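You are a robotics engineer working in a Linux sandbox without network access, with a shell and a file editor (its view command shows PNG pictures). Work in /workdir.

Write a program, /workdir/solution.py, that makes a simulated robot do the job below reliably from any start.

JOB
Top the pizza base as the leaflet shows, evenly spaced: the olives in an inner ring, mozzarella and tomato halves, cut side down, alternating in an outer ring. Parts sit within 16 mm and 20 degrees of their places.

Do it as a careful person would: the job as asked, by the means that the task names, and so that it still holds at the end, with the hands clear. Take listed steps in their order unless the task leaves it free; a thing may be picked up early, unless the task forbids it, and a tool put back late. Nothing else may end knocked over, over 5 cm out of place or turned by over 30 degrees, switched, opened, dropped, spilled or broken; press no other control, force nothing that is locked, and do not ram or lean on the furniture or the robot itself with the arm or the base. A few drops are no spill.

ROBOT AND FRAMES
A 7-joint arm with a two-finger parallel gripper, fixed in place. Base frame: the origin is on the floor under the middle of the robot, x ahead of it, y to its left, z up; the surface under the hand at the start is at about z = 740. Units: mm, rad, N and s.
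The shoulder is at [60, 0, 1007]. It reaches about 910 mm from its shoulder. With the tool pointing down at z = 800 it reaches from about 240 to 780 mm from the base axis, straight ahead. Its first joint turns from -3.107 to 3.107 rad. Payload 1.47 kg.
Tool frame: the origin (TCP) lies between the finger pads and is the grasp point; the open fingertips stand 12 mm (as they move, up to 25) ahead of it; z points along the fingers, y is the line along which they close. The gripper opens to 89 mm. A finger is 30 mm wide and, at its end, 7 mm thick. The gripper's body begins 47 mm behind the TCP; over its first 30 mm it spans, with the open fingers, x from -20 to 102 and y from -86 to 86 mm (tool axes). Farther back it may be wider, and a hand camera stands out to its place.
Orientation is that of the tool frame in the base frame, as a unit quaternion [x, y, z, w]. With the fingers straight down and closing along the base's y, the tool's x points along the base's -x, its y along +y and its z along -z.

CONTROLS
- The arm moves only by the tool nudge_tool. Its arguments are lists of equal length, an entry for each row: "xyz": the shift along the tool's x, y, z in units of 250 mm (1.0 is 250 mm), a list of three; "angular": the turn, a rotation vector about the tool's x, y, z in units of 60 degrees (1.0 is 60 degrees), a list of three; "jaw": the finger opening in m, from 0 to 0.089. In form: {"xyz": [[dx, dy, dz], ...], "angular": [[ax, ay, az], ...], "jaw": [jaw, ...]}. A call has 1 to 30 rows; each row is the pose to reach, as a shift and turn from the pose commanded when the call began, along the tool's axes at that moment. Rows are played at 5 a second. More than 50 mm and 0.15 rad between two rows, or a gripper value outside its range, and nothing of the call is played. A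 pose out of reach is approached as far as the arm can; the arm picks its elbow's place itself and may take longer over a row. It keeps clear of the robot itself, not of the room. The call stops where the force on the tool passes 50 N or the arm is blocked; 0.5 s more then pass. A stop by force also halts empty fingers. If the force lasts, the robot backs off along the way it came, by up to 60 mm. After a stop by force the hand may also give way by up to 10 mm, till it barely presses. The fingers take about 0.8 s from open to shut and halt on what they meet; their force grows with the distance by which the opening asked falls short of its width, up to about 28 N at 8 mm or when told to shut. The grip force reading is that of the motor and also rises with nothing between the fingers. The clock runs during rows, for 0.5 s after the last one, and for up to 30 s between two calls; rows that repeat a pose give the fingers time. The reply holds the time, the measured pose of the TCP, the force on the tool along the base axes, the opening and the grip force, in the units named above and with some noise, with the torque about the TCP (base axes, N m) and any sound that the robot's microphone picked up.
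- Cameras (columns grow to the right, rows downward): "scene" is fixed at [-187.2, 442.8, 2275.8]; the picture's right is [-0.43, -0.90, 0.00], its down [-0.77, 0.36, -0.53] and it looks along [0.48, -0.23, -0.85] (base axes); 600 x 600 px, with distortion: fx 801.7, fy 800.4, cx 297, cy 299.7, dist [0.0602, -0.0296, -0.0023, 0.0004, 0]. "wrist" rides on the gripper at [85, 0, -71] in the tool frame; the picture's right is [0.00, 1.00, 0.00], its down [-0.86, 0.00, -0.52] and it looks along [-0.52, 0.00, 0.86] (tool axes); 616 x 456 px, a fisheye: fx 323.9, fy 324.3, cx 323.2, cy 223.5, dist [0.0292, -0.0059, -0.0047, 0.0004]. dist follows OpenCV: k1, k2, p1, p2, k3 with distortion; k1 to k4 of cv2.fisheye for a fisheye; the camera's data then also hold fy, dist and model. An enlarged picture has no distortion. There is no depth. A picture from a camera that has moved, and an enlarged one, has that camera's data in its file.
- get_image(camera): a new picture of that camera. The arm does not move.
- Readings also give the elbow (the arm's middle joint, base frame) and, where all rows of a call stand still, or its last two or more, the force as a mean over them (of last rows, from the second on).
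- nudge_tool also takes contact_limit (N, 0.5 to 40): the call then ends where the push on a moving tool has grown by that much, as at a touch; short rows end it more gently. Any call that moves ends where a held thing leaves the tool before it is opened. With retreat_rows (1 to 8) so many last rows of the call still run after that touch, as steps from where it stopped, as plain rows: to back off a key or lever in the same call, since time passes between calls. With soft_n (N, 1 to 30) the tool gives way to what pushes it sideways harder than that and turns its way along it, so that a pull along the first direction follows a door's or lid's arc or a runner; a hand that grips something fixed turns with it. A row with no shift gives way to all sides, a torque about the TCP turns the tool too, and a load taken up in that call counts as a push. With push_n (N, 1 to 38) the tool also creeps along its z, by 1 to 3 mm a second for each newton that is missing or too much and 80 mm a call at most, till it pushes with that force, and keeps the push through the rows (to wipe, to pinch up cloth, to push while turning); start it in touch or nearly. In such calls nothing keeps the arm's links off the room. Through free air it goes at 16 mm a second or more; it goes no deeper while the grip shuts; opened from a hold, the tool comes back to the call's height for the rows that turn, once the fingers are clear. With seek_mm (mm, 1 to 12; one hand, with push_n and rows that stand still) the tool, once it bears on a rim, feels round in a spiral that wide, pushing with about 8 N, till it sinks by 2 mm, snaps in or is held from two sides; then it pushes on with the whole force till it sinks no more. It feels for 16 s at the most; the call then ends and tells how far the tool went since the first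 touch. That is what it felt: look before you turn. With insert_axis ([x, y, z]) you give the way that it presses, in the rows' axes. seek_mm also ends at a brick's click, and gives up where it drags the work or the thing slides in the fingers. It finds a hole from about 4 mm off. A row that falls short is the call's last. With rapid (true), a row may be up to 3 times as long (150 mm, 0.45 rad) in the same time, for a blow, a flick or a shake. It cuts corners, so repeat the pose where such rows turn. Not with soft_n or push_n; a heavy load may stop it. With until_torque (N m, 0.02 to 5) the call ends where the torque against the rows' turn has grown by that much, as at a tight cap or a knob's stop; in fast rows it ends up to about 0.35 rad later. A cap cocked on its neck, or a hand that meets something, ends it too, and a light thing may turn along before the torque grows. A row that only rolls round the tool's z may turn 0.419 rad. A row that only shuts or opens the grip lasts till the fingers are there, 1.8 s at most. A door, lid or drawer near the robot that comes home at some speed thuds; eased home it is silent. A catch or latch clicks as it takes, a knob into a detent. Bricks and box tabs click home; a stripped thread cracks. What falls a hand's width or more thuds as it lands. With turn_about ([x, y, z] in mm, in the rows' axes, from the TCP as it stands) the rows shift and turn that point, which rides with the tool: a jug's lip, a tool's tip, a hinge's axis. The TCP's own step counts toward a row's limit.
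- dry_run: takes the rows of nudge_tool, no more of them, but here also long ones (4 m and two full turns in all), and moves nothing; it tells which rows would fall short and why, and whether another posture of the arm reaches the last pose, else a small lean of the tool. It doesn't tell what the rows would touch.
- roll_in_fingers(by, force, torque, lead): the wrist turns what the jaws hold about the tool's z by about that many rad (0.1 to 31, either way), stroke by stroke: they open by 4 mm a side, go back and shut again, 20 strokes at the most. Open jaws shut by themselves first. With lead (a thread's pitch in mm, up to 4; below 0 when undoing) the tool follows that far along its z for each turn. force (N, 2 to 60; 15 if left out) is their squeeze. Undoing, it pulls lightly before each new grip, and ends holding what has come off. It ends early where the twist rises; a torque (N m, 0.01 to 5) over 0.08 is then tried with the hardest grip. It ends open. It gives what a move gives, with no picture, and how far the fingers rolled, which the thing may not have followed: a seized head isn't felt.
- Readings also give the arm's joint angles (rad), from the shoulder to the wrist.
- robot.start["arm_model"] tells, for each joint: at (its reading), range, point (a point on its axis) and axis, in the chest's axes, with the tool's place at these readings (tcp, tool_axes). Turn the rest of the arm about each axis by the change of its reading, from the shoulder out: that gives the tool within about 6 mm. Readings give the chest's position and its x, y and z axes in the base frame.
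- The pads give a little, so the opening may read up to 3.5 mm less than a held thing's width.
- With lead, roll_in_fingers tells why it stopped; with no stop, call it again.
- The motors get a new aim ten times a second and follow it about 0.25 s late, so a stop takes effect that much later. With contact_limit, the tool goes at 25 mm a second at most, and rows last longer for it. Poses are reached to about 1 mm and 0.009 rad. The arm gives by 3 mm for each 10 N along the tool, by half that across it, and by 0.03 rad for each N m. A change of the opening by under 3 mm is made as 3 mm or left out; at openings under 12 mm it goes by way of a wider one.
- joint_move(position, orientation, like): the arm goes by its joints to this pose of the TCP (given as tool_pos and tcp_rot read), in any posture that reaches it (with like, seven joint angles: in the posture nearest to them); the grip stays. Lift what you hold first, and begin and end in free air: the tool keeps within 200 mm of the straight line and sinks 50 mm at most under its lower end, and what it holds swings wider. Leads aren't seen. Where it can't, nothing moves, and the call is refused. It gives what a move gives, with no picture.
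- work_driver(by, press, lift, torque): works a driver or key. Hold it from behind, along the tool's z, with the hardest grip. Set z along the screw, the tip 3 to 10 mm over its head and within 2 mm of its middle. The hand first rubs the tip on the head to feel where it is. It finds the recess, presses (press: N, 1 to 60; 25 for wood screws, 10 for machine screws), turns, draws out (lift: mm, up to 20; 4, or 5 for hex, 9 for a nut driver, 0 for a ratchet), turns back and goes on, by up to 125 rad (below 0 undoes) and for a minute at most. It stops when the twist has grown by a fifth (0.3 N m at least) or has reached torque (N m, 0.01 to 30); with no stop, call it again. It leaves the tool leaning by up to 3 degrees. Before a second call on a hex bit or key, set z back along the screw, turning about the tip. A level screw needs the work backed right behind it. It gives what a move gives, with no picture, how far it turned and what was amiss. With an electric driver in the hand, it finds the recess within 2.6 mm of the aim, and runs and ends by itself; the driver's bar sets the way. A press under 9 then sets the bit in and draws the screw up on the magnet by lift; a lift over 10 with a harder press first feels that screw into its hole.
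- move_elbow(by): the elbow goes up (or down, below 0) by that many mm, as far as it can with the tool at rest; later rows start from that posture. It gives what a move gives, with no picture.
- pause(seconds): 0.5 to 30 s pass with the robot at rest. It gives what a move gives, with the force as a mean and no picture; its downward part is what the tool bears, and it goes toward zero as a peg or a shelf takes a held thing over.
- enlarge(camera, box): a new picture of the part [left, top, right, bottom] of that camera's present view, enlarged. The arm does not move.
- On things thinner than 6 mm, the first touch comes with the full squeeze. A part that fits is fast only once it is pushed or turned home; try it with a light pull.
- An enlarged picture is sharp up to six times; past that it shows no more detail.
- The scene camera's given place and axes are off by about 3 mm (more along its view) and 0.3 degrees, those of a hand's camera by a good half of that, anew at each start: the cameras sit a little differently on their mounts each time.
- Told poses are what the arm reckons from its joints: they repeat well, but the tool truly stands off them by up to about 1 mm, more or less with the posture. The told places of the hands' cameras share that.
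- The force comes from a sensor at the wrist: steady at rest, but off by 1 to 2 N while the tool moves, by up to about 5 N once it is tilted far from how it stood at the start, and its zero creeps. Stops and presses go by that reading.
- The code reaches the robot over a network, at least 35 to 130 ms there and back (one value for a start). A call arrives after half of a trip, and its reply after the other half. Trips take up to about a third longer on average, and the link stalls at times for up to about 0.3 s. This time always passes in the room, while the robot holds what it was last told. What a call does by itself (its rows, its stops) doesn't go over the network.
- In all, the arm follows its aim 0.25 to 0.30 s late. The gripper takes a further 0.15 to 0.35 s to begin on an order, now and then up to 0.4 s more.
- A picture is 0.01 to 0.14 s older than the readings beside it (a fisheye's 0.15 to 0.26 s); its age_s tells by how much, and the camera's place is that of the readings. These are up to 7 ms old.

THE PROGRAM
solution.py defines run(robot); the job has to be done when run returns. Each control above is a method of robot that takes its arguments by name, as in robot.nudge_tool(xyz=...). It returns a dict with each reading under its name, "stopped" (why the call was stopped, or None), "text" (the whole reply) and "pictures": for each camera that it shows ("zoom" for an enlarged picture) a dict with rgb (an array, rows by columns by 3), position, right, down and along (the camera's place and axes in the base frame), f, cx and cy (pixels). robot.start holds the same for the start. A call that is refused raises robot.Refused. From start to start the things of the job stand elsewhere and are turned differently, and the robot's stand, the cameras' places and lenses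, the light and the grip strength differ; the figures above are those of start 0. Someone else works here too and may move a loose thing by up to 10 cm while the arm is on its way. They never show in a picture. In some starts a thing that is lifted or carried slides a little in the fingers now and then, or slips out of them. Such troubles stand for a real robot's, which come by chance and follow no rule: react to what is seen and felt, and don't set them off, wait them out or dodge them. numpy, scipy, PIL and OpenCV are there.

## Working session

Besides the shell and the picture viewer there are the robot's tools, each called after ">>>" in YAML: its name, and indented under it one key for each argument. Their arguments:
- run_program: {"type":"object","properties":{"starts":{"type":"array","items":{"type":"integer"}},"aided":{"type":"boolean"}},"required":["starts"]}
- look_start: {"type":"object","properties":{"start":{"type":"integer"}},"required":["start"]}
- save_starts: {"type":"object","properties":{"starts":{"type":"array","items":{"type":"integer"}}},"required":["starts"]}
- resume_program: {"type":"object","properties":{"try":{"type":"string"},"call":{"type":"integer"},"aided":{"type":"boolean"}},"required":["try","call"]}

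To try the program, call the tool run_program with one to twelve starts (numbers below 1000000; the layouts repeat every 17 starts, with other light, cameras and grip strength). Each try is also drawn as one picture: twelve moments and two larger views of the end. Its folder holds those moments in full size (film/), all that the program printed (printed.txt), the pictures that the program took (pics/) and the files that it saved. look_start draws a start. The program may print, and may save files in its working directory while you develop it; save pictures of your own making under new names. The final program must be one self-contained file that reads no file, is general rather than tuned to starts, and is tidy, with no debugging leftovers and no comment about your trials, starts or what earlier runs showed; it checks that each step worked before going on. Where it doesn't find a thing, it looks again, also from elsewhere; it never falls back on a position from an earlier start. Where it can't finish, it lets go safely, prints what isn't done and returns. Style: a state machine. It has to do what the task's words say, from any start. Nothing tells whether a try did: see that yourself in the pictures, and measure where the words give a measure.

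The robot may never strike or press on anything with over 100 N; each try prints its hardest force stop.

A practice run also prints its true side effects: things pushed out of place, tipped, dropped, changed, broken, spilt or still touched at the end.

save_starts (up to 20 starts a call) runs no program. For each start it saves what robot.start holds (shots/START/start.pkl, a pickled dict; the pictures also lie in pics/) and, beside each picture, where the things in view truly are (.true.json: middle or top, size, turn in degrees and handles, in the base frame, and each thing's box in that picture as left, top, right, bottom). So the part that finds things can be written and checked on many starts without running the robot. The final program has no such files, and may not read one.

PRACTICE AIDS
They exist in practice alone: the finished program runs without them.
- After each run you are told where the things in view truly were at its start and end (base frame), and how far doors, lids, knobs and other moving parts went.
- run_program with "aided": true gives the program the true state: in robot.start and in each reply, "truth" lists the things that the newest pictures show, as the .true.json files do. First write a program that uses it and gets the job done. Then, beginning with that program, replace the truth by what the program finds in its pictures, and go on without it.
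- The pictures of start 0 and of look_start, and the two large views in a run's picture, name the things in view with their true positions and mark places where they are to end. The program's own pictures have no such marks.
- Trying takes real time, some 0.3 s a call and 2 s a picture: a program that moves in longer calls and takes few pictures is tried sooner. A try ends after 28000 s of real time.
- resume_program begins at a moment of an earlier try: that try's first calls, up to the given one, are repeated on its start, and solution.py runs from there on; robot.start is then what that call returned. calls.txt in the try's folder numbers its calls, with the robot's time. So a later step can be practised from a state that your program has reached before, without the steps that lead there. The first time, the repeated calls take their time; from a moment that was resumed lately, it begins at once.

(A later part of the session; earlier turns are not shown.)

```bash
cd /workdir; cat src/60_job.py; cat my/debug.py; cat my/build.sh
```

```text
# ---------------------------------------------------------------- the job

MOST_PICKS, MOST_UPSETS, MOST_VAIN_SWEEPS = 70, 25, 4


class Job:
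    """The state machine. Each state is a method that returns the next one, or None at the end."""

    def __init__(self, robot):
        self.arm = Arm(robot)
        self.board = self.pizza = None
        self.loose = []           # toppings seen, but not yet checked to be in their places
        self.placed = {}          # (kind, index of the place) -> the topping checked there
        self.target = self.plan = None
        self.origin = None        # while a topping is carried, the pose in which it was taken
        self.reviewed = False     # no topping has been handled since the last look at the whole pizza
        self.step = STEPS[0]
        self.abandoned = set()    # kinds of which no more can be found or taken
        self.misses = []          # sightings that came to nothing
        self.failures = []        # poses in which a grip failed
        self.height_errors = []   # felt minus seen height, for each topping taken
        self.picks = self.upsets = self.vain_sweeps = self.corrections = 0

    def run(self):
        state = self.begin
        while state:
            try:
                state = state()
            except (Interrupted, self.arm.robot.Refused) as trouble:
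                print(f"{state.__name__}: {trouble}")
                self.upsets += 1
                state = self.recover if self.upsets <= MOST_UPSETS + 3 else None
        missing = [f"{len(self.free_places(kind))} x {kind.name}" for kind in STEPS if self.free_places(kind)]
        print("Not done: " + ", ".join(missing) + " not in place." if missing else "The pizza is topped.")

    # ------------------------------------------------------------ states that look

    def begin(self):
        self.arm.unwind()
        return self.locate

    def locate(self):
        """Find the pizza and its board from high above, trying other viewpoints if need be."""
        arm = self.arm
        for y in (0.0, 250.0, -250.0):
            arm.hover(np.array([560.0 - 40 * (self.upsets % 3), y, FOOD_Z]), 400)
            middle = find_sauce(arm.picture())
            if middle is not None:
                arm.hover(middle, 420)
                board = find_board(arm.picture(), middle)
                if board:
                    self.pizza, self.board = Pizza(middle), board
                    return self.survey
        raise Interrupted("no pizza in sight")

    def survey(self):
        """Sweep the board and the counter before it for loose toppings; after a vain sweep, from other places."""
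        half, height = (135, 300) if self.vain_sweeps < 2 else (210, 360)
        back, left = ((20, 0), (70, 50), (40, -50))[self.vain_sweeps % 3]
        seen = []
        for row, way in ((60, 1), (-185, -1)):
            for column in way * np.linspace(-1, 1, 4) * (self.board.half_length - 100):
                middle = at_height(self.board.point(row, column), FOOD_Z)
                picture = self.arm.look(middle, half + 25, height, back, left)
                seen += spot_parts(picture, middle, half, LIKELY_SIGHTING if self.vain_sweeps else CLEAR_SIGHTING)
        self.loose = [part for part in thin_out(seen) if self.is_news(part)
                      and not self.board.off_limits(at_height(part.pos, COUNTER_Z))]
        return self.review

    def review(self):
        """Look at the whole pizza from above: where it lies, and whether what was placed is still there."""
        self.pizza, picture = self.measure_pizza()
        seen = [part for part in spot_parts(picture, self.pizza.pos + 10 * UP, 130, FAINT_SIGHTING) if self.on_pizza(part.pos)]
        strays = [part for part in seen if part.score > CLEAR_SIGHTING]
        for key, part in list(self.placed.items()):
            if not (any(part.matches(other, 5) for other in seen) and self.place_of(part, LOOSE_FIT) == key):
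                del self.placed[key]
                strays.append(Part(part.kind, part.pos, 0.0))
        self.loose = [part for part in self.loose if not self.on_pizza(part.pos)]
        self.loose += [part for part in thin_out(strays) if self.is_news(part)]
        self.reviewed = True
        return self.choose

    def choose(self):
        """Decide which topping comes next. Strays on the pizza go first, and a step ends with a review."""
        open_steps = [kind for kind in STEPS if self.free_places(kind) and kind not in self.abandoned]
        step = open_steps[0] if open_steps else None
        if step is not self.step and not self.reviewed:
            return self.review
        self.step = step
        if not step:
            return self.finish
        wanted = [part for part in self.loose if self.on_pizza(part.pos)] or [part for part in self.loose if part.kind is step]
        if not wanted:
            self.vain_sweeps += 1
            if self.vain_sweeps <= MOST_VAIN_SWEEPS:
                return self.locate
            self.abandoned.add(step)
            self.vain_sweeps = 0
            return self.choose
        # Far toppings leave the hand the least choice, so they go while there is most choice of places.
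        self.target = max(wanted, key=lambda part: apart(part.pos, SHOULDER) + 3000 * min(part.score, 0.55) - 150 * self.tries(part))
        return self.inspect

    def inspect(self):
        """Measure the target from three sides; accept it where it is, or plan to move it."""
        self.loose = [part for part in self.loose if part is not self.target]
        kind, guess = self.target.kind, self.target.pos
        top = self.arm.look(guess, 75, 160)
        seen = spot_parts(top, guess, 65, LIKELY_SIGHTING)
        near = [part for part in seen if part.matches(self.target, 45) and not self.is_placed(part)]
        part = None
        if near:
            guess = min(near, key=lambda other: apart(other.pos, guess) - 40 * other.score).pos
            part = fit_part(kind, [top] + [self.arm.look(guess, 40, 155, 30, left) for left in (-120, 120)], guess)
        if not part:
            self.misses.append(self.target)
            self.reviewed = self.reviewed and not self.on_pizza(self.target.pos)
            return self.choose
        clutter = Clutter(top, part)
        part.pos = part.pos + self.height_error * UP
        self.target = part
        self.loose = [other for other in self.loose if not other.matches(part, 18)]
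        key = self.place_of(part, CLOSE_FIT if self.corrections < 2 else LOOSE_FIT)
        if key and key not in self.placed:
            self.placed[key] = part
            self.corrections = self.vain_sweeps = 0
            return self.choose
        if self.picks >= MOST_PICKS:
            return self.finish
        self.plan = self.make_plan(part, clutter, [other for other in seen if other.score > 0.5])
        if not self.plan:
            print(f"no way to take the {kind.name} at {part.pos.round()}")
            self.misses.append(part)
            return self.choose
        return self.pick

    # ------------------------------------------------------------ states that handle

    def pick(self):
        """Make sure that the topping is still there, feel for the ground beside it, grip it and lift it."""
        arm, grip, part = self.arm, self.plan.grip, self.target
        self.picks += 1
        self.corrections += self.on_pizza(part.pos)
        self.reviewed = False
        arm.jaw = grip.opening
        arm.travel(grip.pose.at(CARRY_Z))
        seen = spot_parts(arm.enlarge(part.pos, 45), part.pos, 20, FAINT_SIGHTING)
        if self.tries(part) < 2 and not any(part.matches(other, 7) for other in seen):
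            return self.retry("it is no longer where it was")
        felt = self.feel_ground(grip)
        if felt is None:
            return self.retry("the fingers did not meet the ground where they should")
        arm.move(grip.pose.raised(felt))
        if not arm.grip(grip.width):
            return self.retry("the fingers hold nothing")
        if not part.tipped:
            self.height_errors.append(felt + self.height_error)
        self.origin = arm.pose
        arm.move(arm.pose.raised(10), step=5)
        return self.carry

    def carry(self):
        """Take the topping low across the board, and check the pizza before going down on it."""
        arm, goal = self.arm, self.plan.pose.at(CARRY_Z)
        arm.travel(goal, step=30)
        if arm.holding and self.on_pizza(self.plan.spot) and not still_there(arm.picture(), self.pizza):
            now = self.measure_pizza()[0]
            if apart(now.pos, self.pizza.pos) > 4 or abs(wrap(now.yaw - self.pizza.yaw)) > 3 * DEG:
                raise Interrupted("the pizza has moved")
            arm.travel(goal, step=30)
        if not arm.holding:
            raise Interrupted(f"the {self.target.kind.name} slipped out")
        return self.put_down

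    def put_down(self):
        """Set the topping down by feel and let go; it is then inspected where it has come to rest."""
        if not self.lower(self.plan.pose):
            raise Interrupted("something is in the way" if self.arm.holding else f"the {self.target.kind.name} slipped out")
        self.release()
        self.target = Part(self.target.kind, self.plan.spot + 10 * UP)
        return self.inspect

    def recover(self):
        """Put back what is still held, get clear, and start afresh from what can be seen."""
        arm = self.arm
        if self.origin:
            origin, self.origin = self.origin, arm.pose.at(COUNTER_Z + 25)      # here, should the way back fail too
            if arm.holding:
                arm.travel(origin.at(CARRY_Z), step=30)
                self.lower(origin)
            self.release()
        self.reviewed = False
        arm.unwind()
        arm.jaw = WIDE_OPEN
        return self.locate if self.upsets <= MOST_UPSETS else None

    def finish(self):
        self.arm.unwind()

    # ------------------------------------------------------------ pieces of states

    def measure_pizza(self):
        """The pizza as seen from right above it, and the picture that shows it."""
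        for height, back in ((310, 15), (340, 50), (280, 0)):
            picture = self.arm.look(self.pizza.pos, 150, height, back)
            pizza = fit_pizza(picture, self.pizza.pos)
            if pizza:
                return pizza, picture
        raise Interrupted("the pizza is not where it was")

    def feel_ground(self, grip):
        """Touch down with the fingertips: how much higher than expected that was, or None if it makes no sense."""
        arm, touch = self.arm, grip.touch
        doubt = 6 if self.height_errors else 8
        lowest = touch.at(grip.part.foot - lowest_tip(grip.opening, touch.tilt) - doubt - 5)
        if arm.sink(touch.raised(doubt + 1), 2.5, 3.0) or not arm.sink(lowest, 0.8, 1.5):
            return None
        felt = arm.pos[2] - touch.pos[2]
        return felt if felt < doubt else None

    def lower(self, goal):
        """Lower what is held until it touches; returns whether that was at about the expected height."""
        if self.arm.sink(goal.raised(9), 3.0, 3.0):
            return False
        self.arm.sink(goal.raised(-7), 0.8, 1.5)
        return True

    def release(self):
        self.origin = None
        self.arm.let_go(self.plan.grip.width + 5)

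    def retry(self, why):
        print(f"{self.target.kind.name}: {why}")
        self.failures.append(self.plan.grip.pose)
        self.loose.append(self.target)
        self.arm.let_go(self.plan.grip.opening)
        return self.choose

    def make_plan(self, part, clutter, neighbours):
        """The best plan that the arm can follow: onto the pizza if the topping is ready for it, else onto the counter."""
        known = thin_out([*self.placed.values(), *neighbours])
        known += [other for other in self.loose if apart(other.pos, part.pos) > 70 and other.score > 0.5]
        others = [other for other in known if apart(other.pos, part.pos) > 12]
        planner = Planner(self.board, self.pizza, others, self.failures)
        grips = planner.grips(part, clutter)
        ways = [partial(planner.onto_counter, *planner.bare_spot())]
        if not part.tipped and STEPS.index(part.kind) <= STEPS.index(self.step):
            places = [self.pizza.place(part.kind, index) for index in self.free_places(part.kind)]
            ways.insert(0, partial(planner.onto_pizza, places))
        for way in ways:
            for plan in best_plans(grips, way):
                if self.arm.can_visit(plan.grip.pose.at(CARRY_Z), plan.grip.pose, plan.pose.at(CARRY_Z), plan.pose):
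                    return plan
        return None

    # ------------------------------------------------------------ bookkeeping

    @property
    def height_error(self):
        return float(np.median(self.height_errors[-3:])) if self.height_errors else 0.0

    def on_pizza(self, pos):
        return apart(pos, self.pizza.pos) < SAUCE_RADIUS + 8

    def is_placed(self, part):
        return any(apart(part.pos, other.pos) < 12 for other in self.placed.values())

    def is_news(self, part):
        return not self.is_placed(part) and sum(part.matches(miss, 15) for miss in self.misses) < 3

    def tries(self, part):
        """How many grips have failed where this topping lies."""
        return sum(apart(pose.pos, part.pos) < 30 for pose in self.failures)

    def free_places(self, kind):
        return [index for index in range(PER_RING) if (kind, index) not in self.placed]

    def place_of(self, part, fit):
        """The place in which a measured topping sits right, if any."""
        shift, angle = fit
        for index in range(PER_RING):
            spot, outward = self.pizza.place(part.kind, index)
            turned = part.kind.lies and abs(wrap(part.yaw - outward)) > angle
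            if apart(part.pos, spot) < shift and not part.tipped and not turned:
                return part.kind, index
        return None


def run(robot):
    Job(robot).run()


# ==== development only
import time as _time, pickle as _pickle
_orig_run = run
class _Spy:
    def __init__(s, robot): s.r = robot; s.Refused = robot.Refused; s.start = robot.start; s.truth = robot.start.get('truth'); s.t = 0; s.n = 0; s.zooms = []
    def __getattr__(s, name):
        f = getattr(s.r, name)
        def call(**kw):
            r = f(**kw); s.n += 1
            if r.get('truth'): s.truth = r['truth']
            s.t = r.get('time_s', s.t)
            if name == 'nudge_tool' and ('contact_limit' in kw or not np.any(kw['xyz']) or r['stopped']):
                print('      #%d t=%.1f rows %d lim %s z=%.1f F=%s jaw %.1f gap %.1f sq %.1f %s' % (s.n, s.t, len(kw['jaw']), kw.get('contact_limit'), r['tool_pos'][2], r['ft_force'], kw['jaw'][-1] * 1000, r['finger_gap'], r['finger_force'], (r['stopped'] or '')[:110]))
            if name == 'dry_run' and 'would fall short' in r: print('      dry', r['text'][:300].replace('\n', ' | '))
            if 'sound' in r.get('text', '') or 'heard' in r.get('text', ''): print('      SOUND', [l for l in r['text'].split('\n') if 'sound' in l or 'heard' in l])
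            if 'joint angles' in r: s.q = r['joint angles']
            return r
        return call
def _near(part):
    T = [t for t in (_spy.truth or []) if part.kind.name.split()[0] in t['name']]
    if not T: return ''
    t = min(T, key=lambda t: apart(t.get('centre', t.get('middle')), part.pos)); c = np.array(t.get('centre', t.get('middle')))
    return 'err %s tilt %s yaw %s' % ((part.pos - c).round(1), t.get('tilt'), t['yaw']) if apart(c, part.pos) < 25 else ''
_fit = fit_part
_fits = []
def fit_part(kind, pictures, guess):
    p = _fit(kind, pictures, guess)
    print('    fit', kind.name, None if p is None else '%s sc %.2f lean %.0f yaw %.0f foot %.1f %s' % (p.pos.round(1), p.score, p.lean / DEG, p.yaw / DEG, p.foot, _near(p)))
    if p is None or p.score < 0.6 or p.tipped: _pickle.dump((kind.name, pictures, guess), open('fit_%d.pkl' % _spy.n, 'wb'))
    return p
def _trace(name):
    f = getattr(Job, name)
    def state(self):
        print('[%s] #%d t=%.0f real=%.0f' % (name, _spy.n, _spy.t, _time.time() - _t0), ('%s %s' % (self.target.kind.name, self.target.pos.round())) if name == 'inspect' else '')
        if name == 'pick':
            p = self.plan; g = p.grip
            print('    plan %.1f grip %.1f psi %.0f tilt %.0f w %.1f m %.0f slack %.1f held %s stretch %.0f -> %s psi %.0f tilt %.0f z %.1f' % (p.cost, g.cost, wrap(g.pose.psi) / DEG, g.pose.tilt / DEG, g.width, g.margin, g.slack, g.held(g.part.pos).round(1), g.pose.stretch, p.spot.round(), wrap(p.pose.psi) / DEG, p.pose.tilt / DEG, p.pose.pos[2]))
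        out = f(self)
        if name == 'locate': print('    board', self.board.pos.round(), round(heading(self.board.back) / DEG, 1), round(self.board.half_depth), round(self.board.half_length), 'gains', self.arm.gains.round(2))
        if name in ('survey', 'review'): print('    pizza', self.pizza and (self.pizza.pos.round(1), round(wrap(self.pizza.yaw) / DEG)), 'placed', len(self.placed), 'loose', [(p.kind.name[0], int(p.pos[0]), int(p.pos[1]), int(p.score * 100)) for p in self.loose])
        if name in ('pick', 'carry'): print('    errs', np.round(self.height_errors[-1:], 1), 'sq', self.arm.squeeze, 'q', _spy.q)
        return out
    state.__name__ = name
    setattr(Job, name, state)
for _n in 'locate survey review inspect pick carry put_down recover finish'.split(): _trace(_n)
def run(robot):
    global _spy, _t0
    _t0 = _time.time(); _spy = _Spy(robot)
    _orig_run(_spy)
#!/bin/bash
cd /workdir; cat src/*.py > solution.py
[ "$1" = dbg ] && cat my/debug.py >> solution.py
python3 -c "import solution" && wc -l solution.py
```

```bash
cd /workdir; cat src/30_scene.py src/40_arm.py
```

```text
# ---------------------------------------------------------------- the pizza and its board

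@dataclass
class Pizza:
    """The base: the middle of its sauce, and the heading that is the leaflet's right."""
    pos: np.ndarray
    yaw: float = 0.0

    def place(self, kind, index):
        """Where a topping belongs, and the heading that it should have there."""
        angle = self.yaw + kind.phase + index * 2 * np.pi / PER_RING
        return self.pos + kind.ring * level(angle), angle


@dataclass
class Board:
    """The board under the pan and the trays. The leaflet stands behind it and leans away."""
    pos: np.ndarray
    back: np.ndarray
    half_depth: float
    half_length: float

    def point(self, back, left):
        return self.pos + back * self.back + left * np.cross(UP, self.back)

    def offsets(self, points):
        """How far points lie behind and to the left of its middle."""
        return (points - self.pos) @ self.back, (points - self.pos) @ np.cross(UP, self.back)

    def covers(self, points, margin=0.0):
        back, left = self.offsets(points)
        return (abs(back) < self.half_depth + margin) & (abs(left) < self.half_length + margin)

    def off_limits(self, points):
        """Whether points are near the leaflet, or so far past an end that a wall may be there."""
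        back, left = self.offsets(points)
        return (back > self.half_depth + 5 + 0.35 * (points[..., 2] - COUNTER_Z)) | (abs(left) > self.half_length + 110)


def sauce_colour(rgb):
    red, yellow = tints(rgb)
    return red - np.maximum(yellow, 0)


def find_sauce(picture):
    """Rough middle of the pizza: the best disc of red within the arm's reach."""
    pitch = 4
    grid = plan_grid(np.array([500.0, 0.0, SAUCE_Z]), 700, pitch)
    rgb, inside = sample(picture, grid, pitch)
    red = ((sauce_colour(rgb) > 0.3) & inside).astype(np.float32)
    r = np.hypot(*np.mgrid[-36:37, -36:37]) * pitch
    disc, surround = r < SAUCE_RADIUS, (r > SAUCE_RADIUS + 8) & (r < 144)
    fill = cv2.filter2D(red, -1, disc / disc.sum() - surround / surround.sum())
    best = np.unravel_index(fill.argmax(), fill.shape)
    return grid[best] if fill[best] > 0.4 else None


def find_board(picture, near):
    pitch = 4
    grid = plan_grid(np.array([near[0], near[1], BOARD_Z]), 640, pitch)
    rgb, inside = sample(picture, grid, pitch)
    red, yellow = tints(rgb)
    green = ndimage.binary_opening((yellow - 2 * red > 0.27) & (red < -0.07) & (rgb[..., 1] > 35) & inside)
    labels = ndimage.label(green)[0]
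    large = np.flatnonzero(np.bincount(labels.ravel())[1:] * pitch ** 2 > 4000) + 1
    if not len(large):
        return None
    middle, size, angle = cv2.minAreaRect(grid[np.isin(labels, large)][:, :2].astype(np.float32))
    back = level(np.float64(angle + (90 if size[0] > size[1] else 0)) * DEG)
    return Board(np.array([*middle, BOARD_Z]), back * np.sign(back[0]), min(size) / 2, max(size) / 2)


def sauce_rim(picture, centre):
    """Headings and radii about centre at which the sauce is seen to end."""
    angles, pitch = np.arange(360) * DEG, 0.25
    radii = SAUCE_RADIUS + np.arange(-20, 20, pitch)
    rgb, inside = sample(picture, centre + radii[None, :, None] * level(angles)[:, None], pitch)
    dough = rgb @ [-0.35, 1, -0.65] / (rgb.mean((1, 2))[:, None] + 20)     # above zero on dough, below on sauce
    rise = ndimage.gaussian_filter1d(dough, 3, 1, order=1)
    before, after = (np.roll(ndimage.uniform_filter1d(dough, 8, 1), shift, 1) for shift in (16, -12))
    rise *= (before < -0.01) & (after > 0.03) & inside & (abs(radii - SAUCE_RADIUS) < 15)
    seen = rise.max(1) > 0.006
    return angles[seen], radii[rise.argmax(1)][seen]


def robust_fit(design, values):
    """Least squares that ignores outliers: coefficients and residuals."""
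    weights = np.ones(len(values))
    for spread in (8, 4, 2, 1, 1, 0.5, 0.5):
        coefficients = np.linalg.lstsq(design * weights[:, None], values * weights, rcond=None)[0]
        residuals = values - design @ coefficients
        weights = 1 / (1 + (residuals / spread) ** 2)
    return coefficients, residuals


def sauce_waves(angles):
    return sum(size * np.cos(count * angles + phase * DEG) for count, size, phase in SAUCE_WAVES)


def fit_pizza(picture, guess):
    """The pizza's middle and heading from the whole rim of its sauce, seen from above."""
    centre = guess
    for _ in range(4):
        angles, radii = sauce_rim(picture, centre)
        if len(angles) < 120:
            return None
        design = np.column_stack([np.ones(len(angles)), level(angles)[:, :2], level(2 * angles)[:, :2]])
        centre = centre + np.append(robust_fit(design[:, :3], radii)[0][1:], 0)
    yaws = np.arange(360) * DEG
    misfit = [np.minimum(abs(robust_fit(design, radii - sauce_waves(angles - yaw))[1]), 1.5).mean() for yaw in yaws]
    return Pizza(centre, float(yaws[np.argmin(misfit)])) if min(misfit) < 0.45 else None


def still_there(picture, pizza):
    """Whether the visible part of the sauce's rim lies where it did."""
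    angles, radii = sauce_rim(picture, pizza.pos)
    if len(angles) < 70:
        return False
    design = np.column_stack([np.ones(len(angles)), level(angles)[:, :2]])
    fit, residuals = robust_fit(design, radii - SAUCE_RADIUS - sauce_waves(angles - pizza.yaw))
    # A rim that looks too large is nearer to the camera than was thought, rather than elsewhere.
    shift = fit[1:] - fit[0] / SAUCE_RADIUS * (pizza.pos - picture["position"])[:2]
    return np.mean(abs(residuals) < 1.5) > 0.65 and np.linalg.norm(shift) < 8


class Clutter:
    """Sharp edges around a topping in a picture from above: rims, steps and neighbours."""
    HALF, PITCH = 50, 0.5

    def __init__(self, picture, part):
        grid = plan_grid(part.pos, self.HALF, self.PITCH)
        self.corner = grid[0, 0]
        bright = np.log(sample(picture, grid, self.PITCH)[0] + 12)
        sharp = np.linalg.norm(blur(bright, 1) - blur(bright, 3), axis=-1)
        own = np.zeros(sharp.shape, np.uint8)
        cv2.fillConvexPoly(own, cv2.convexHull(self.cells(part.body)[:, ::-1].astype(np.int32)), 1)
        self.map = blur(ramp(sharp, 0.03, 0.1) * (ndimage.distance_transform_edt(1 - own) > 4 / self.PITCH), 2)

    def cells(self, points):
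        return np.clip(np.round((points - self.corner)[:, :2] / self.PITCH), 0, 2 * self.HALF / self.PITCH).astype(int)

    def under(self, points):
        return self.map[tuple(self.cells(points).T)].mean()


# ---------------------------------------------------------------- the arm

SHOULDER = np.array([60.0, 0.0, 1007.0])
EASY_POSTURE = [0.0, 0.0, 0.0, 1.5, 0.0, 1.3, 0.0]
CARRY_Z = TOP_Z + 44              # the TCP travels at this height or above
LOOK_TILT = 22 * DEG              # points the hand camera nearly straight down
FINGER_HALF_WIDTH, FINGER_THICKNESS = 15.0, 7.0
WIDE_OPEN = 88.0                  # keeps the fingers out of the hand camera's view
PINCH = 3.2                       # closing by this much too far holds soft food without harming it
HOLDING_FORCE = 1.0               # less than this on the fingers, and they are empty


class Interrupted(Exception):
    """A step did not go as planned."""


def finger_lead(opening):
    """How far the fingertips stand ahead of the TCP."""
    return float(np.interp(opening, (0, 20, 30, 40, 60, 89), (25, 26, 25.6, 24.8, 21.8, 12.5)))


class Pose(NamedTuple):
    """The tool points down with its camera's side toward psi, and then tips that way by tilt."""
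    pos: np.ndarray
    psi: float
    tilt: float = 0.0

    @property
    def rot(self):
        c, s, ct, st = np.cos(self.psi), np.sin(self.psi), np.cos(self.tilt), np.sin(self.tilt)
        return np.array([[c * ct, s, c * st], [s * ct, -c, s * st], [st, 0.0, -ct]])

    @property
    def twist(self):
        """The last joint's turn, roughly; it can't pass through half a turn."""
        return wrap(self.psi - heading(self.pos))

    @property
    def stretch(self):
        """Distance from the shoulder to the wrist."""
        along = self.rot[:, 2]
        flange = self.pos - 247 * along - SHOULDER
        return np.hypot(flange @ along, np.linalg.norm(np.cross(flange, along)) - 76)

    def place(self, points):
        """Points of the tool frame, in the base frame."""
        return self.pos + points @ self.rot.T

    def at(self, z):
        return self._replace(pos=at_height(self.pos, z))

    def raised(self, by):
        return self.at(self.pos[2] + by)


def line(start, end, step=45.0, turn_step=0.14):
    """Poses on the way from one to another that keep off the base and within the last joint's range."""
    psi, last_psi = (heading(pose.pos) + pose.twist for pose in (start, end))
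    count = int(max(np.linalg.norm(end.pos - start.pos) / step, np.hypot(last_psi - psi, end.tilt - start.tilt) / turn_step)) + 1
    nearest = min(280, apart(start.pos, UP), apart(end.pos, UP))
    poses = []
    for share in np.arange(1, count + 1) / count:
        pos = start.pos + share * (end.pos - start.pos)
        pos[:2] *= max(1, nearest / apart(pos, UP))
        poses.append(Pose(pos, psi + share * (last_psi - psi), start.tilt + share * (end.tilt - start.tilt)))
    return poses


class Arm:
    """The robot's controls, in terms of poses in the base frame."""

    def __init__(self, robot):
        self.robot = robot
        self.read(robot.pause(seconds=0.5))
        self.jaw = WIDE_OPEN
        self.lens = robot.get_image(camera="wrist")["pictures"]["wrist"]
        self.gains = white_balance(self.lens)
        self.eye = (self.lens["position"] - self.pos) @ self.rot
        self.eye_axes = {axis: self.lens[axis] @ self.rot for axis in ("right", "down", "along")}

    def read(self, reply):
        self.pos = np.array(reply["tool_pos"], float)
        self.rot = Rotation.from_quat(reply["tcp_rot"]).as_matrix()
        self.gap, self.squeeze = reply["finger_gap"], reply["finger_force"]
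        return reply.get("stopped")

    @property
    def pose(self):
        psi = heading(self.rot[:, 1]) + np.pi / 2
        return Pose(self.pos, psi, float(np.arctan2(self.rot[:, 2] @ level(psi), -self.rot[2, 2])))

    @property
    def holding(self):
        return self.squeeze > HOLDING_FORCE

    def rows(self, poses):
        return dict(xyz=[((pose.pos - self.pos) @ self.rot / 250).tolist() for pose in poses],
                    angular=[(Rotation.from_matrix(self.rot.T @ pose.rot).as_rotvec() / (60 * DEG)).tolist() for pose in poses],
                    jaw=[self.jaw / 1000] * len(poses))

    def follow(self, poses, **guard):
        """Go through poses; returns why the arm stopped early, if it did."""
        for first in range(0, len(poses), 22):
            stopped = self.read(self.robot.nudge_tool(**self.rows(poses[first:first + 22]), **guard))
            if stopped:
                return stopped
        return None

    def move(self, *goals, step=45.0):
        """Go through free air, in straight lines."""
        poses = [self.pose]
        for goal in goals:
            poses += line(poses[-1], goal, step)
        stopped = self.follow(poses[1:] + poses[-1:])
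        if stopped or np.linalg.norm(self.pos - goals[-1].pos) > 12:
            raise Interrupted(stopped or "the arm fell short of its goal")

    def travel(self, goal, step=45.0):
        """Go to a pose, rising clear of the toppings first."""
        rise = [self.pose.at(CARRY_Z)] if self.pos[2] < CARRY_Z - 5 else []
        self.move(*rise, goal, step=step)

    def sink(self, goal, step, force):
        """Go slowly until something is felt; returns whether something was."""
        return bool(self.follow(line(self.pose, goal, step), contact_limit=force))

    def can_visit(self, *goals):
        poses = [self.pose]
        for goal in goals:
            poses += line(poses[-1], goal, 150, 0.7)
        return "would fall short" not in self.robot.dry_run(**self.rows(poses[1:31]))

    def set_jaw(self, opening):
        self.jaw = opening
        self.read(self.robot.nudge_tool(xyz=[[0, 0, 0]] * 3, angular=[[0, 0, 0]] * 3, jaw=[opening / 1000] * 3))

    def grip(self, width):
        """Close on something soft of about this width, just firmly enough; returns whether it is held."""
        self.set_jaw(width - PINCH)
        if self.holding and self.squeeze < 2.5:
            width = self.gap
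            self.set_jaw(width + 4)                                 # the jaws make no small changes
            self.set_jaw(width - PINCH)
        return self.holding

    def let_go(self, opening):
        """Open no wider than there is room for, and rise clear."""
        self.set_jaw(opening)
        self.move(self.pose.at(max(self.pos[2], CARRY_Z)), step=12)
        self.jaw = WIDE_OPEN

    def unwind(self):
        """Rise, and bring the joints to a posture with room to turn either way."""
        if self.pos[2] < 940:
            self.follow(line(self.pose, self.pose.at(950)))
        ready = Pose(np.array([420.0, 0.0, 980.0]), 0.0)
        self.read(self.robot.joint_move(position=ready.pos.tolist(), like=EASY_POSTURE,
                                        orientation=Rotation.from_matrix(ready.rot).as_quat().tolist()))

    def balanced(self, picture):
        return dict(picture, rgb=picture["rgb"] * self.gains)

    def picture(self):
        return self.balanced(self.robot.get_image(camera="wrist")["pictures"]["wrist"])

    def enlarge(self, point, half):
        """An enlarged picture of what lies within half of a point."""
        lens = dict(self.lens, position=self.pos + self.rot @ self.eye,
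                    **{axis: self.rot @ v for axis, v in self.eye_axes.items()})
        middle = project(lens, point)
        reach = half * lens["f"] / np.linalg.norm(point - lens["position"])
        box = np.clip([middle - reach, middle + reach], 0, lens["rgb"].shape[1::-1]).round().astype(int)
        if min(box[1] - box[0]) < 24:
            return self.picture()
        return self.balanced(self.robot.enlarge(camera="wrist", box=box.ravel().tolist())["pictures"]["zoom"])

    def hover(self, point, height, back=0.0, left=0.0):
        """Bring the hand camera over a point, or beside that, as nearly as the arm can."""
        psi = heading(point) + (np.pi / 2 if apart(point, UP) < 480 else 0)
        aim = Pose(point + height * UP - back * level(psi) + left * level(psi + np.pi / 2), psi, LOOK_TILT)
        pos = aim.place(-self.eye)
        outward, reach, z = level(heading(pos)), max(apart(pos, UP), 255), max(pos[2], CARRY_Z)
        while reach > 400 and aim._replace(pos=reach * outward + z * UP).stretch > 625:
            reach -= 10
        self.travel(aim._replace(pos=reach * outward + z * UP))

    def look(self, point, half, height, back=0.0, left=0.0):
        self.hover(point, height, back, left)
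        return self.enlarge(point, half)
```

```bash
cd /workdir; cat src/50_plan.py; cat my/t_fit4.py; cat my/load.py; ls runs | tail -30
```

```text
# ---------------------------------------------------------------- planning grips

TIP_GAP = 1.8                     # the fingertips stay this far above what a topping lies on
GOOD_DEPTH = 7.0                  # they need go no farther than this past its waist
FALLS_FLAT = 42 * DEG             # let go with less lean, it settles the right way up
PROPPED = 65 * DEG                # a half that keeps a smaller lean has something under its cut
RESTING_LEAN = 135 * DEG          # a half rests steadily at this lean, and can be righted from it
TILT_RANGE = (-38 * DEG, 63 * DEG)                                  # with these the hand clears a bare counter
HAND_CORNERS = np.array([[102, 35, -62], [102, -35, -62], [-22, 55, -47], [-22, -55, -47], [-50, 0, -150.0]])


@dataclass
class Grip:
    """A way to take a topping."""
    part: Part
    pose: Pose
    width: float
    margin: float                 # room between each finger and the topping on the way down
    slack: float                  # room under the fingertips
    cost: float = 0.0

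    @property
    def opening(self):
        return self.width + 2 * self.margin

    @property
    def touch(self):
        """The pose in which the open fingertips should meet what is under them."""
        tilt = self.pose.tilt
        return self.pose.raised(lowest_tip(self.width, tilt) - lowest_tip(self.opening, tilt) - self.slack)

    def held(self, points):
        """Points of the topping, in the tool frame."""
        return (points - self.pose.pos) @ self.pose.rot

    def set_down(self, spot, psi, tilt):
        """The pose in which the hand first meets the ground with the topping over spot, and how far that then drops."""
        rot = Pose(spot, psi, tilt).rot
        part_foot = (self.held(self.part.body) @ rot[2]).min()
        foot = min(part_foot, lowest_tip(self.width, tilt))
        return Pose(at_height(spot - rot @ self.held(self.part.pos), spot[2] - foot), psi, tilt), part_foot - foot


class Plan(NamedTuple):
    """A grip, and where the topping is let go: over spot, with the hand in this pose."""
    cost: float
    grip: Grip
    spot: np.ndarray
    pose: Pose


def lowest_tip(opening, tilt):
    """Height of the lowest corner of a fingertip, from the TCP."""
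    return -finger_lead(opening) * np.cos(tilt) - FINGER_HALF_WIDTH * abs(np.sin(tilt))


def footprint(pose, opening):
    """Points over the ground that the fingers need, at the height of their tips."""
    rise = 18 * np.tan(pose.tilt)
    along = np.linspace(-FINGER_HALF_WIDTH - 1 - max(rise, 0), FINGER_HALF_WIDTH + 1 - min(rise, 0), 13)
    across = np.linspace(-1, 1, 21) * (opening / 2 + FINGER_THICKNESS + 1)
    tips = pose.place(UP * finger_lead(opening))
    return (tips + along[:, None, None] * level(pose.psi) + across[:, None] * pose.rot[:, 1]).reshape(-1, 3)


class Planner:
    """Weighs the ways to take one topping and to put it down, among the things around it."""

    def __init__(self, board, pizza, others, failures):
        self.board, self.pizza, self.failures = board, pizza, failures
        self.others = np.array([[*part.pos[:2], part.kind.radius] for part in others]).reshape(-1, 3)

    def room(self, points):
        """For each point, the distance to the nearest other topping as seen from above."""
        gaps = np.linalg.norm(points[:, None, :2] - self.others[:, :2], axis=-1) - self.others[:, 2]
        return gaps.min(1, initial=200.0)

    def pose_cost(self, pose, opening):
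        """What speaks against a pose: reach, twist, the hand's body and crowded fingers."""
        corners = pose.place(HAND_CORNERS)
        crowded = self.board.covers(corners, 15) | (self.room(corners) < 40)
        if (pose.stretch > 640 or abs(pose.twist) > 152 * DEG or self.board.off_limits(corners).any()
                or np.any(corners[:, 2] < np.where(crowded, TOP_Z + 4, COUNTER_Z + 10))):
            return np.inf
        return (max(pose.stretch - 620, 0) / 3 + abs(pose.twist) ** 2 / 3 + abs(pose.tilt) / (10 * DEG)
                + max(7 - self.room(footprint(pose, opening)).min(), 0) ** 2 / 4)

    def setbacks(self, pose):
        """How much a pose is like those in which a grip has failed."""
        return sum((abs(other.rot[:, 1] @ pose.rot[:, 1]) > 0.94)
                   * (1 + int(other.rot[:, 2] @ pose.rot[:, 2] > 0.99) + int(apart(other.pos, pose.pos) < 3))
                   for other in self.failures if apart(other.pos, pose.pos) < 30)

    def grips(self, part, clutter):
        """Usable grips on a topping, best first."""
        kind, axis, body = part.kind, part.axes[:, 2], part.body
        waist = part.pos + kind.waist * axis
        floors = np.array([UP, axis] if kind is TOMATO and part.lean < PROPPED else [UP]).T
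        psis = heading(axis) + np.arange(0, 360, 90 if kind.lies and not part.tipped else 15) * DEG
        tilts = np.array((-38, -26, -13, 0, 13, 26, 39) if part.tipped else (-22, -11, 0, 9, 18, 27)) * DEG
        found = []
        for psi, tilt, shift, margin in product(psis, tilts, (-8, -4, 0, 4, 8), (5.0, 3.0)):
            rot = Pose(waist, psi, tilt).rot
            skew = abs(axis @ rot[:, 1])
            if skew > 0.27 and (part.tipped or skew < 0.9):
                continue
            width = 2 * kind.radius if kind.oval else np.ptp(body @ rot[:, 1])
            span = FINGER_HALF_WIDTH, width / 2 + margin + FINGER_THICKNESS, 0
            tips = waist + (np.multiply(list(product((-1, 1), (-1, 1), (0,))), span) - (shift, 0, 0)) @ rot.T
            room, descent = (tips @ floors).min(0) - (body @ floors).min(0), np.maximum(-rot[:, 2] @ floors, 0.1)
            depth = min(GOOD_DEPTH, *(room - TIP_GAP) / descent)
            if depth < (-1 if part.tipped else 2):
                continue
            pose = Pose(waist - rot @ (shift, 0, finger_lead(width) - depth), psi, tilt)
            grip = Grip(part, pose, width, margin, min((room - depth * descent) / floors[2]))
            grip.cost = (self.pose_cost(pose, grip.opening) + 60 * clutter.under(footprint(pose, grip.opening))
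                         + (GOOD_DEPTH - depth) ** 2 / 2 + (shift / 6) ** 2 + 1.5 * (5 - margin) + 8 * skew
                         + 6 * self.setbacks(pose))
            if np.isfinite(grip.cost):
                found.append(grip)
        return sorted(found, key=lambda grip: grip.cost)

    def onto_pizza(self, places, grip):
        """Plans that put a topping which sits right on one of these places, if nothing else lies there."""
        part = grip.part
        for spot, outward in places:
            if self.room(spot[None])[0] < part.kind.radius + 2:
                continue
            matching = grip.pose.psi + outward - part.yaw
            if part.kind.lies:
                choices = [(matching, 0)]
            elif part.kind.oval:
                choices = [(matching + k * np.pi / 2, 12 * (k % 2)) for k in range(4)]
            else:
                choices = [(outward + k * np.pi / 2, 0) for k in range(4)]
            for psi, cost in choices:
                pose = grip.set_down(spot, psi, grip.pose.tilt)[0]
                opening = grip.width + 5
                over_crust = np.linalg.norm((footprint(pose, opening) - self.pizza.pos)[:, :2], axis=1).max() - SAUCE_RADIUS
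                cost += self.pose_cost(pose, opening) + max(over_crust + 2, 0) + abs(pose.twist - grip.pose.twist) / 2
                if apart(part.pos, spot) > 25:
                    cost += 3
                yield Plan(grip.cost + cost, grip, spot, pose)

    def bare_spot(self):
        """A place on the counter in front of the board, and a heading, that leave room to tip the hand."""
        def rate(choice):
            spot, psi = choice
            lane = spot + np.linspace(-300, 120, 15)[:, None] * level(psi)
            return (min(self.room(lane).min(), 70) + min(self.room(spot[None])[0], 90)
                    + min(apart(spot, self.pizza.pos) - PAN_RADIUS, 60) - abs(spot[1]) / 20 + np.sin(psi))

        left = heading(self.board.back) + np.pi / 2
        return max(((at_height(self.board.point(-self.board.half_depth - 85, offset), COUNTER_Z), psi)
                    for offset in range(-240, 241, 40) for psi in (left, left - np.pi)), key=rate)

    def onto_counter(self, spot, psi, grip):
        """Plans that put a topping on the bare counter, turned as far toward upright as the hand can."""
        axis = grip.part.axes[:, 2] @ grip.pose.rot
        for tilt in np.linspace(*TILT_RANGE, 21):
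            pose, drop = grip.set_down(spot, psi, tilt)
            lean = grip.part.kind.lean(pose.rot @ axis) / DEG
            if lean < FALLS_FLAT / DEG:
                cost = lean / 4 + drop / 2
            else:
                cost = 40 + abs(lean - RESTING_LEAN / DEG) + 3 * drop
            yield Plan(grip.cost + cost + abs(tilt) / (15 * DEG), grip, spot, pose)


def best_plans(grips, complete, count=16):
    """The cheapest plans that complete(grip) offers, one for each way to hold the hand."""
    plans = []
    for grip in grips:
        if len(plans) >= count and grip.cost > plans[count - 1].cost:
            break
        rivals = [plan for plan in plans if plan.grip.pose[1:] == grip.pose[1:]]
        best = min([*rivals, *complete(grip)], key=lambda plan: plan.cost, default=None)
        if best and np.isfinite(best.cost):
            plans = [plan for plan in plans if plan.grip.pose[1:] != grip.pose[1:]]
            plans = sorted([*plans, best], key=lambda plan: plan.cost)
    return plans[:count]
import sys,pickle,time,glob; sys.path[:0]=['.','my']
import re
src=open('solution.py').read().replace("score, frame, rays = max(map(refine, starts), key=lambda r: r[0])","ALL[:]=list(map(refine, starts)); score, frame, rays = max(ALL, key=lambda r: r[0])").replace("        kind = TOMATO if sorted(below)","        BEL[:]=below\n        kind = TOMATO if sorted(below)")
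ALL=[];BEL=[]
exec(src)
from load import *
D=[(f[9:-4],*pickle.load(open(f,'rb'))) for f in sorted(glob.glob('runs/02*/look_*.pkl'))]
Z=pics('019_start2'); g=white_balance(pics('019_start2','wrist')[0])
for k,gs in ((-11,(410,147,768)),(-4,(681,-112,775))):
    P=[dict(p,rgb=p['rgb']*g) for p in (Z[k+3:k+6] if k==-11 else Z[k:k+3])]
    D.append(('019',TOMATO.name,P,np.array(gs,float),dict(centre=gs,tilt=180)))
for f,name,P,guess,T in D:
    if name=='olive' and len(sys.argv)<2: continue
    kind=[k for k in STEPS if k.name==name][0]; ALL.clear()
    t=time.time(); p=fit_part(P,Part(kind,guess)); c=np.array(T.get('centre',T.get('middle')))
    if p is None: print(f,'None',T['tilt'],np.round(BEL,2),[round(r[0],2) for r in ALL]); continue
    print(f,p.kind.name[0],'tilt',T['tilt'],'lean',round(p.lean/DEG),'err',(p.pos-c).round(1),'y',np.round(BEL,2),sorted([(round(float(r[0]),2),round(np.arccos(unit(r[1])[2,2].clip(-1,1))/DEG)) for r in ALL])[::-1][:4],round(time.time()-t,1))
import json,glob,cv2,numpy as np,os
def load(f):
    p=json.load(open(f[:-4]+'.json')); p={k:(np.array(v) if isinstance(v,list) else v) for k,v in p.items()}
    p['rgb']=cv2.imread(f)[...,::-1].copy(); p['file']=f; return p
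def pics(run,kind='zoom'): return [load(f) for f in sorted(glob.glob(f'runs/{run}/pics/*_{kind}.png'),key=lambda f:int(os.path.basename(f).split('_')[0]))]
def centre(p,z=768):
    h,w=p['rgb'].shape[:2]
    ray=np.array([(w/2-p['cx'])/p['f'],(h/2-p['cy'])/p['f'],1])@np.array([p['right'],p['down'],p['along']])
    return p['position']+ray*(z-p['position'][2])/ray[2]
007_start5
007_start9
008_start2
009_start2
010_start3
011_start0
011_start1
011_start2
011_start9
012_start2
013_start1
013_start3
014_start3
015_start3
016_start3
016_start4
019_start0
019_start2
020_start102
020_start103
020_start104
020_start106
020_start107
020_start108
020_start109
020_start111
020_start115
020_start121
020_start128
020_start138
```

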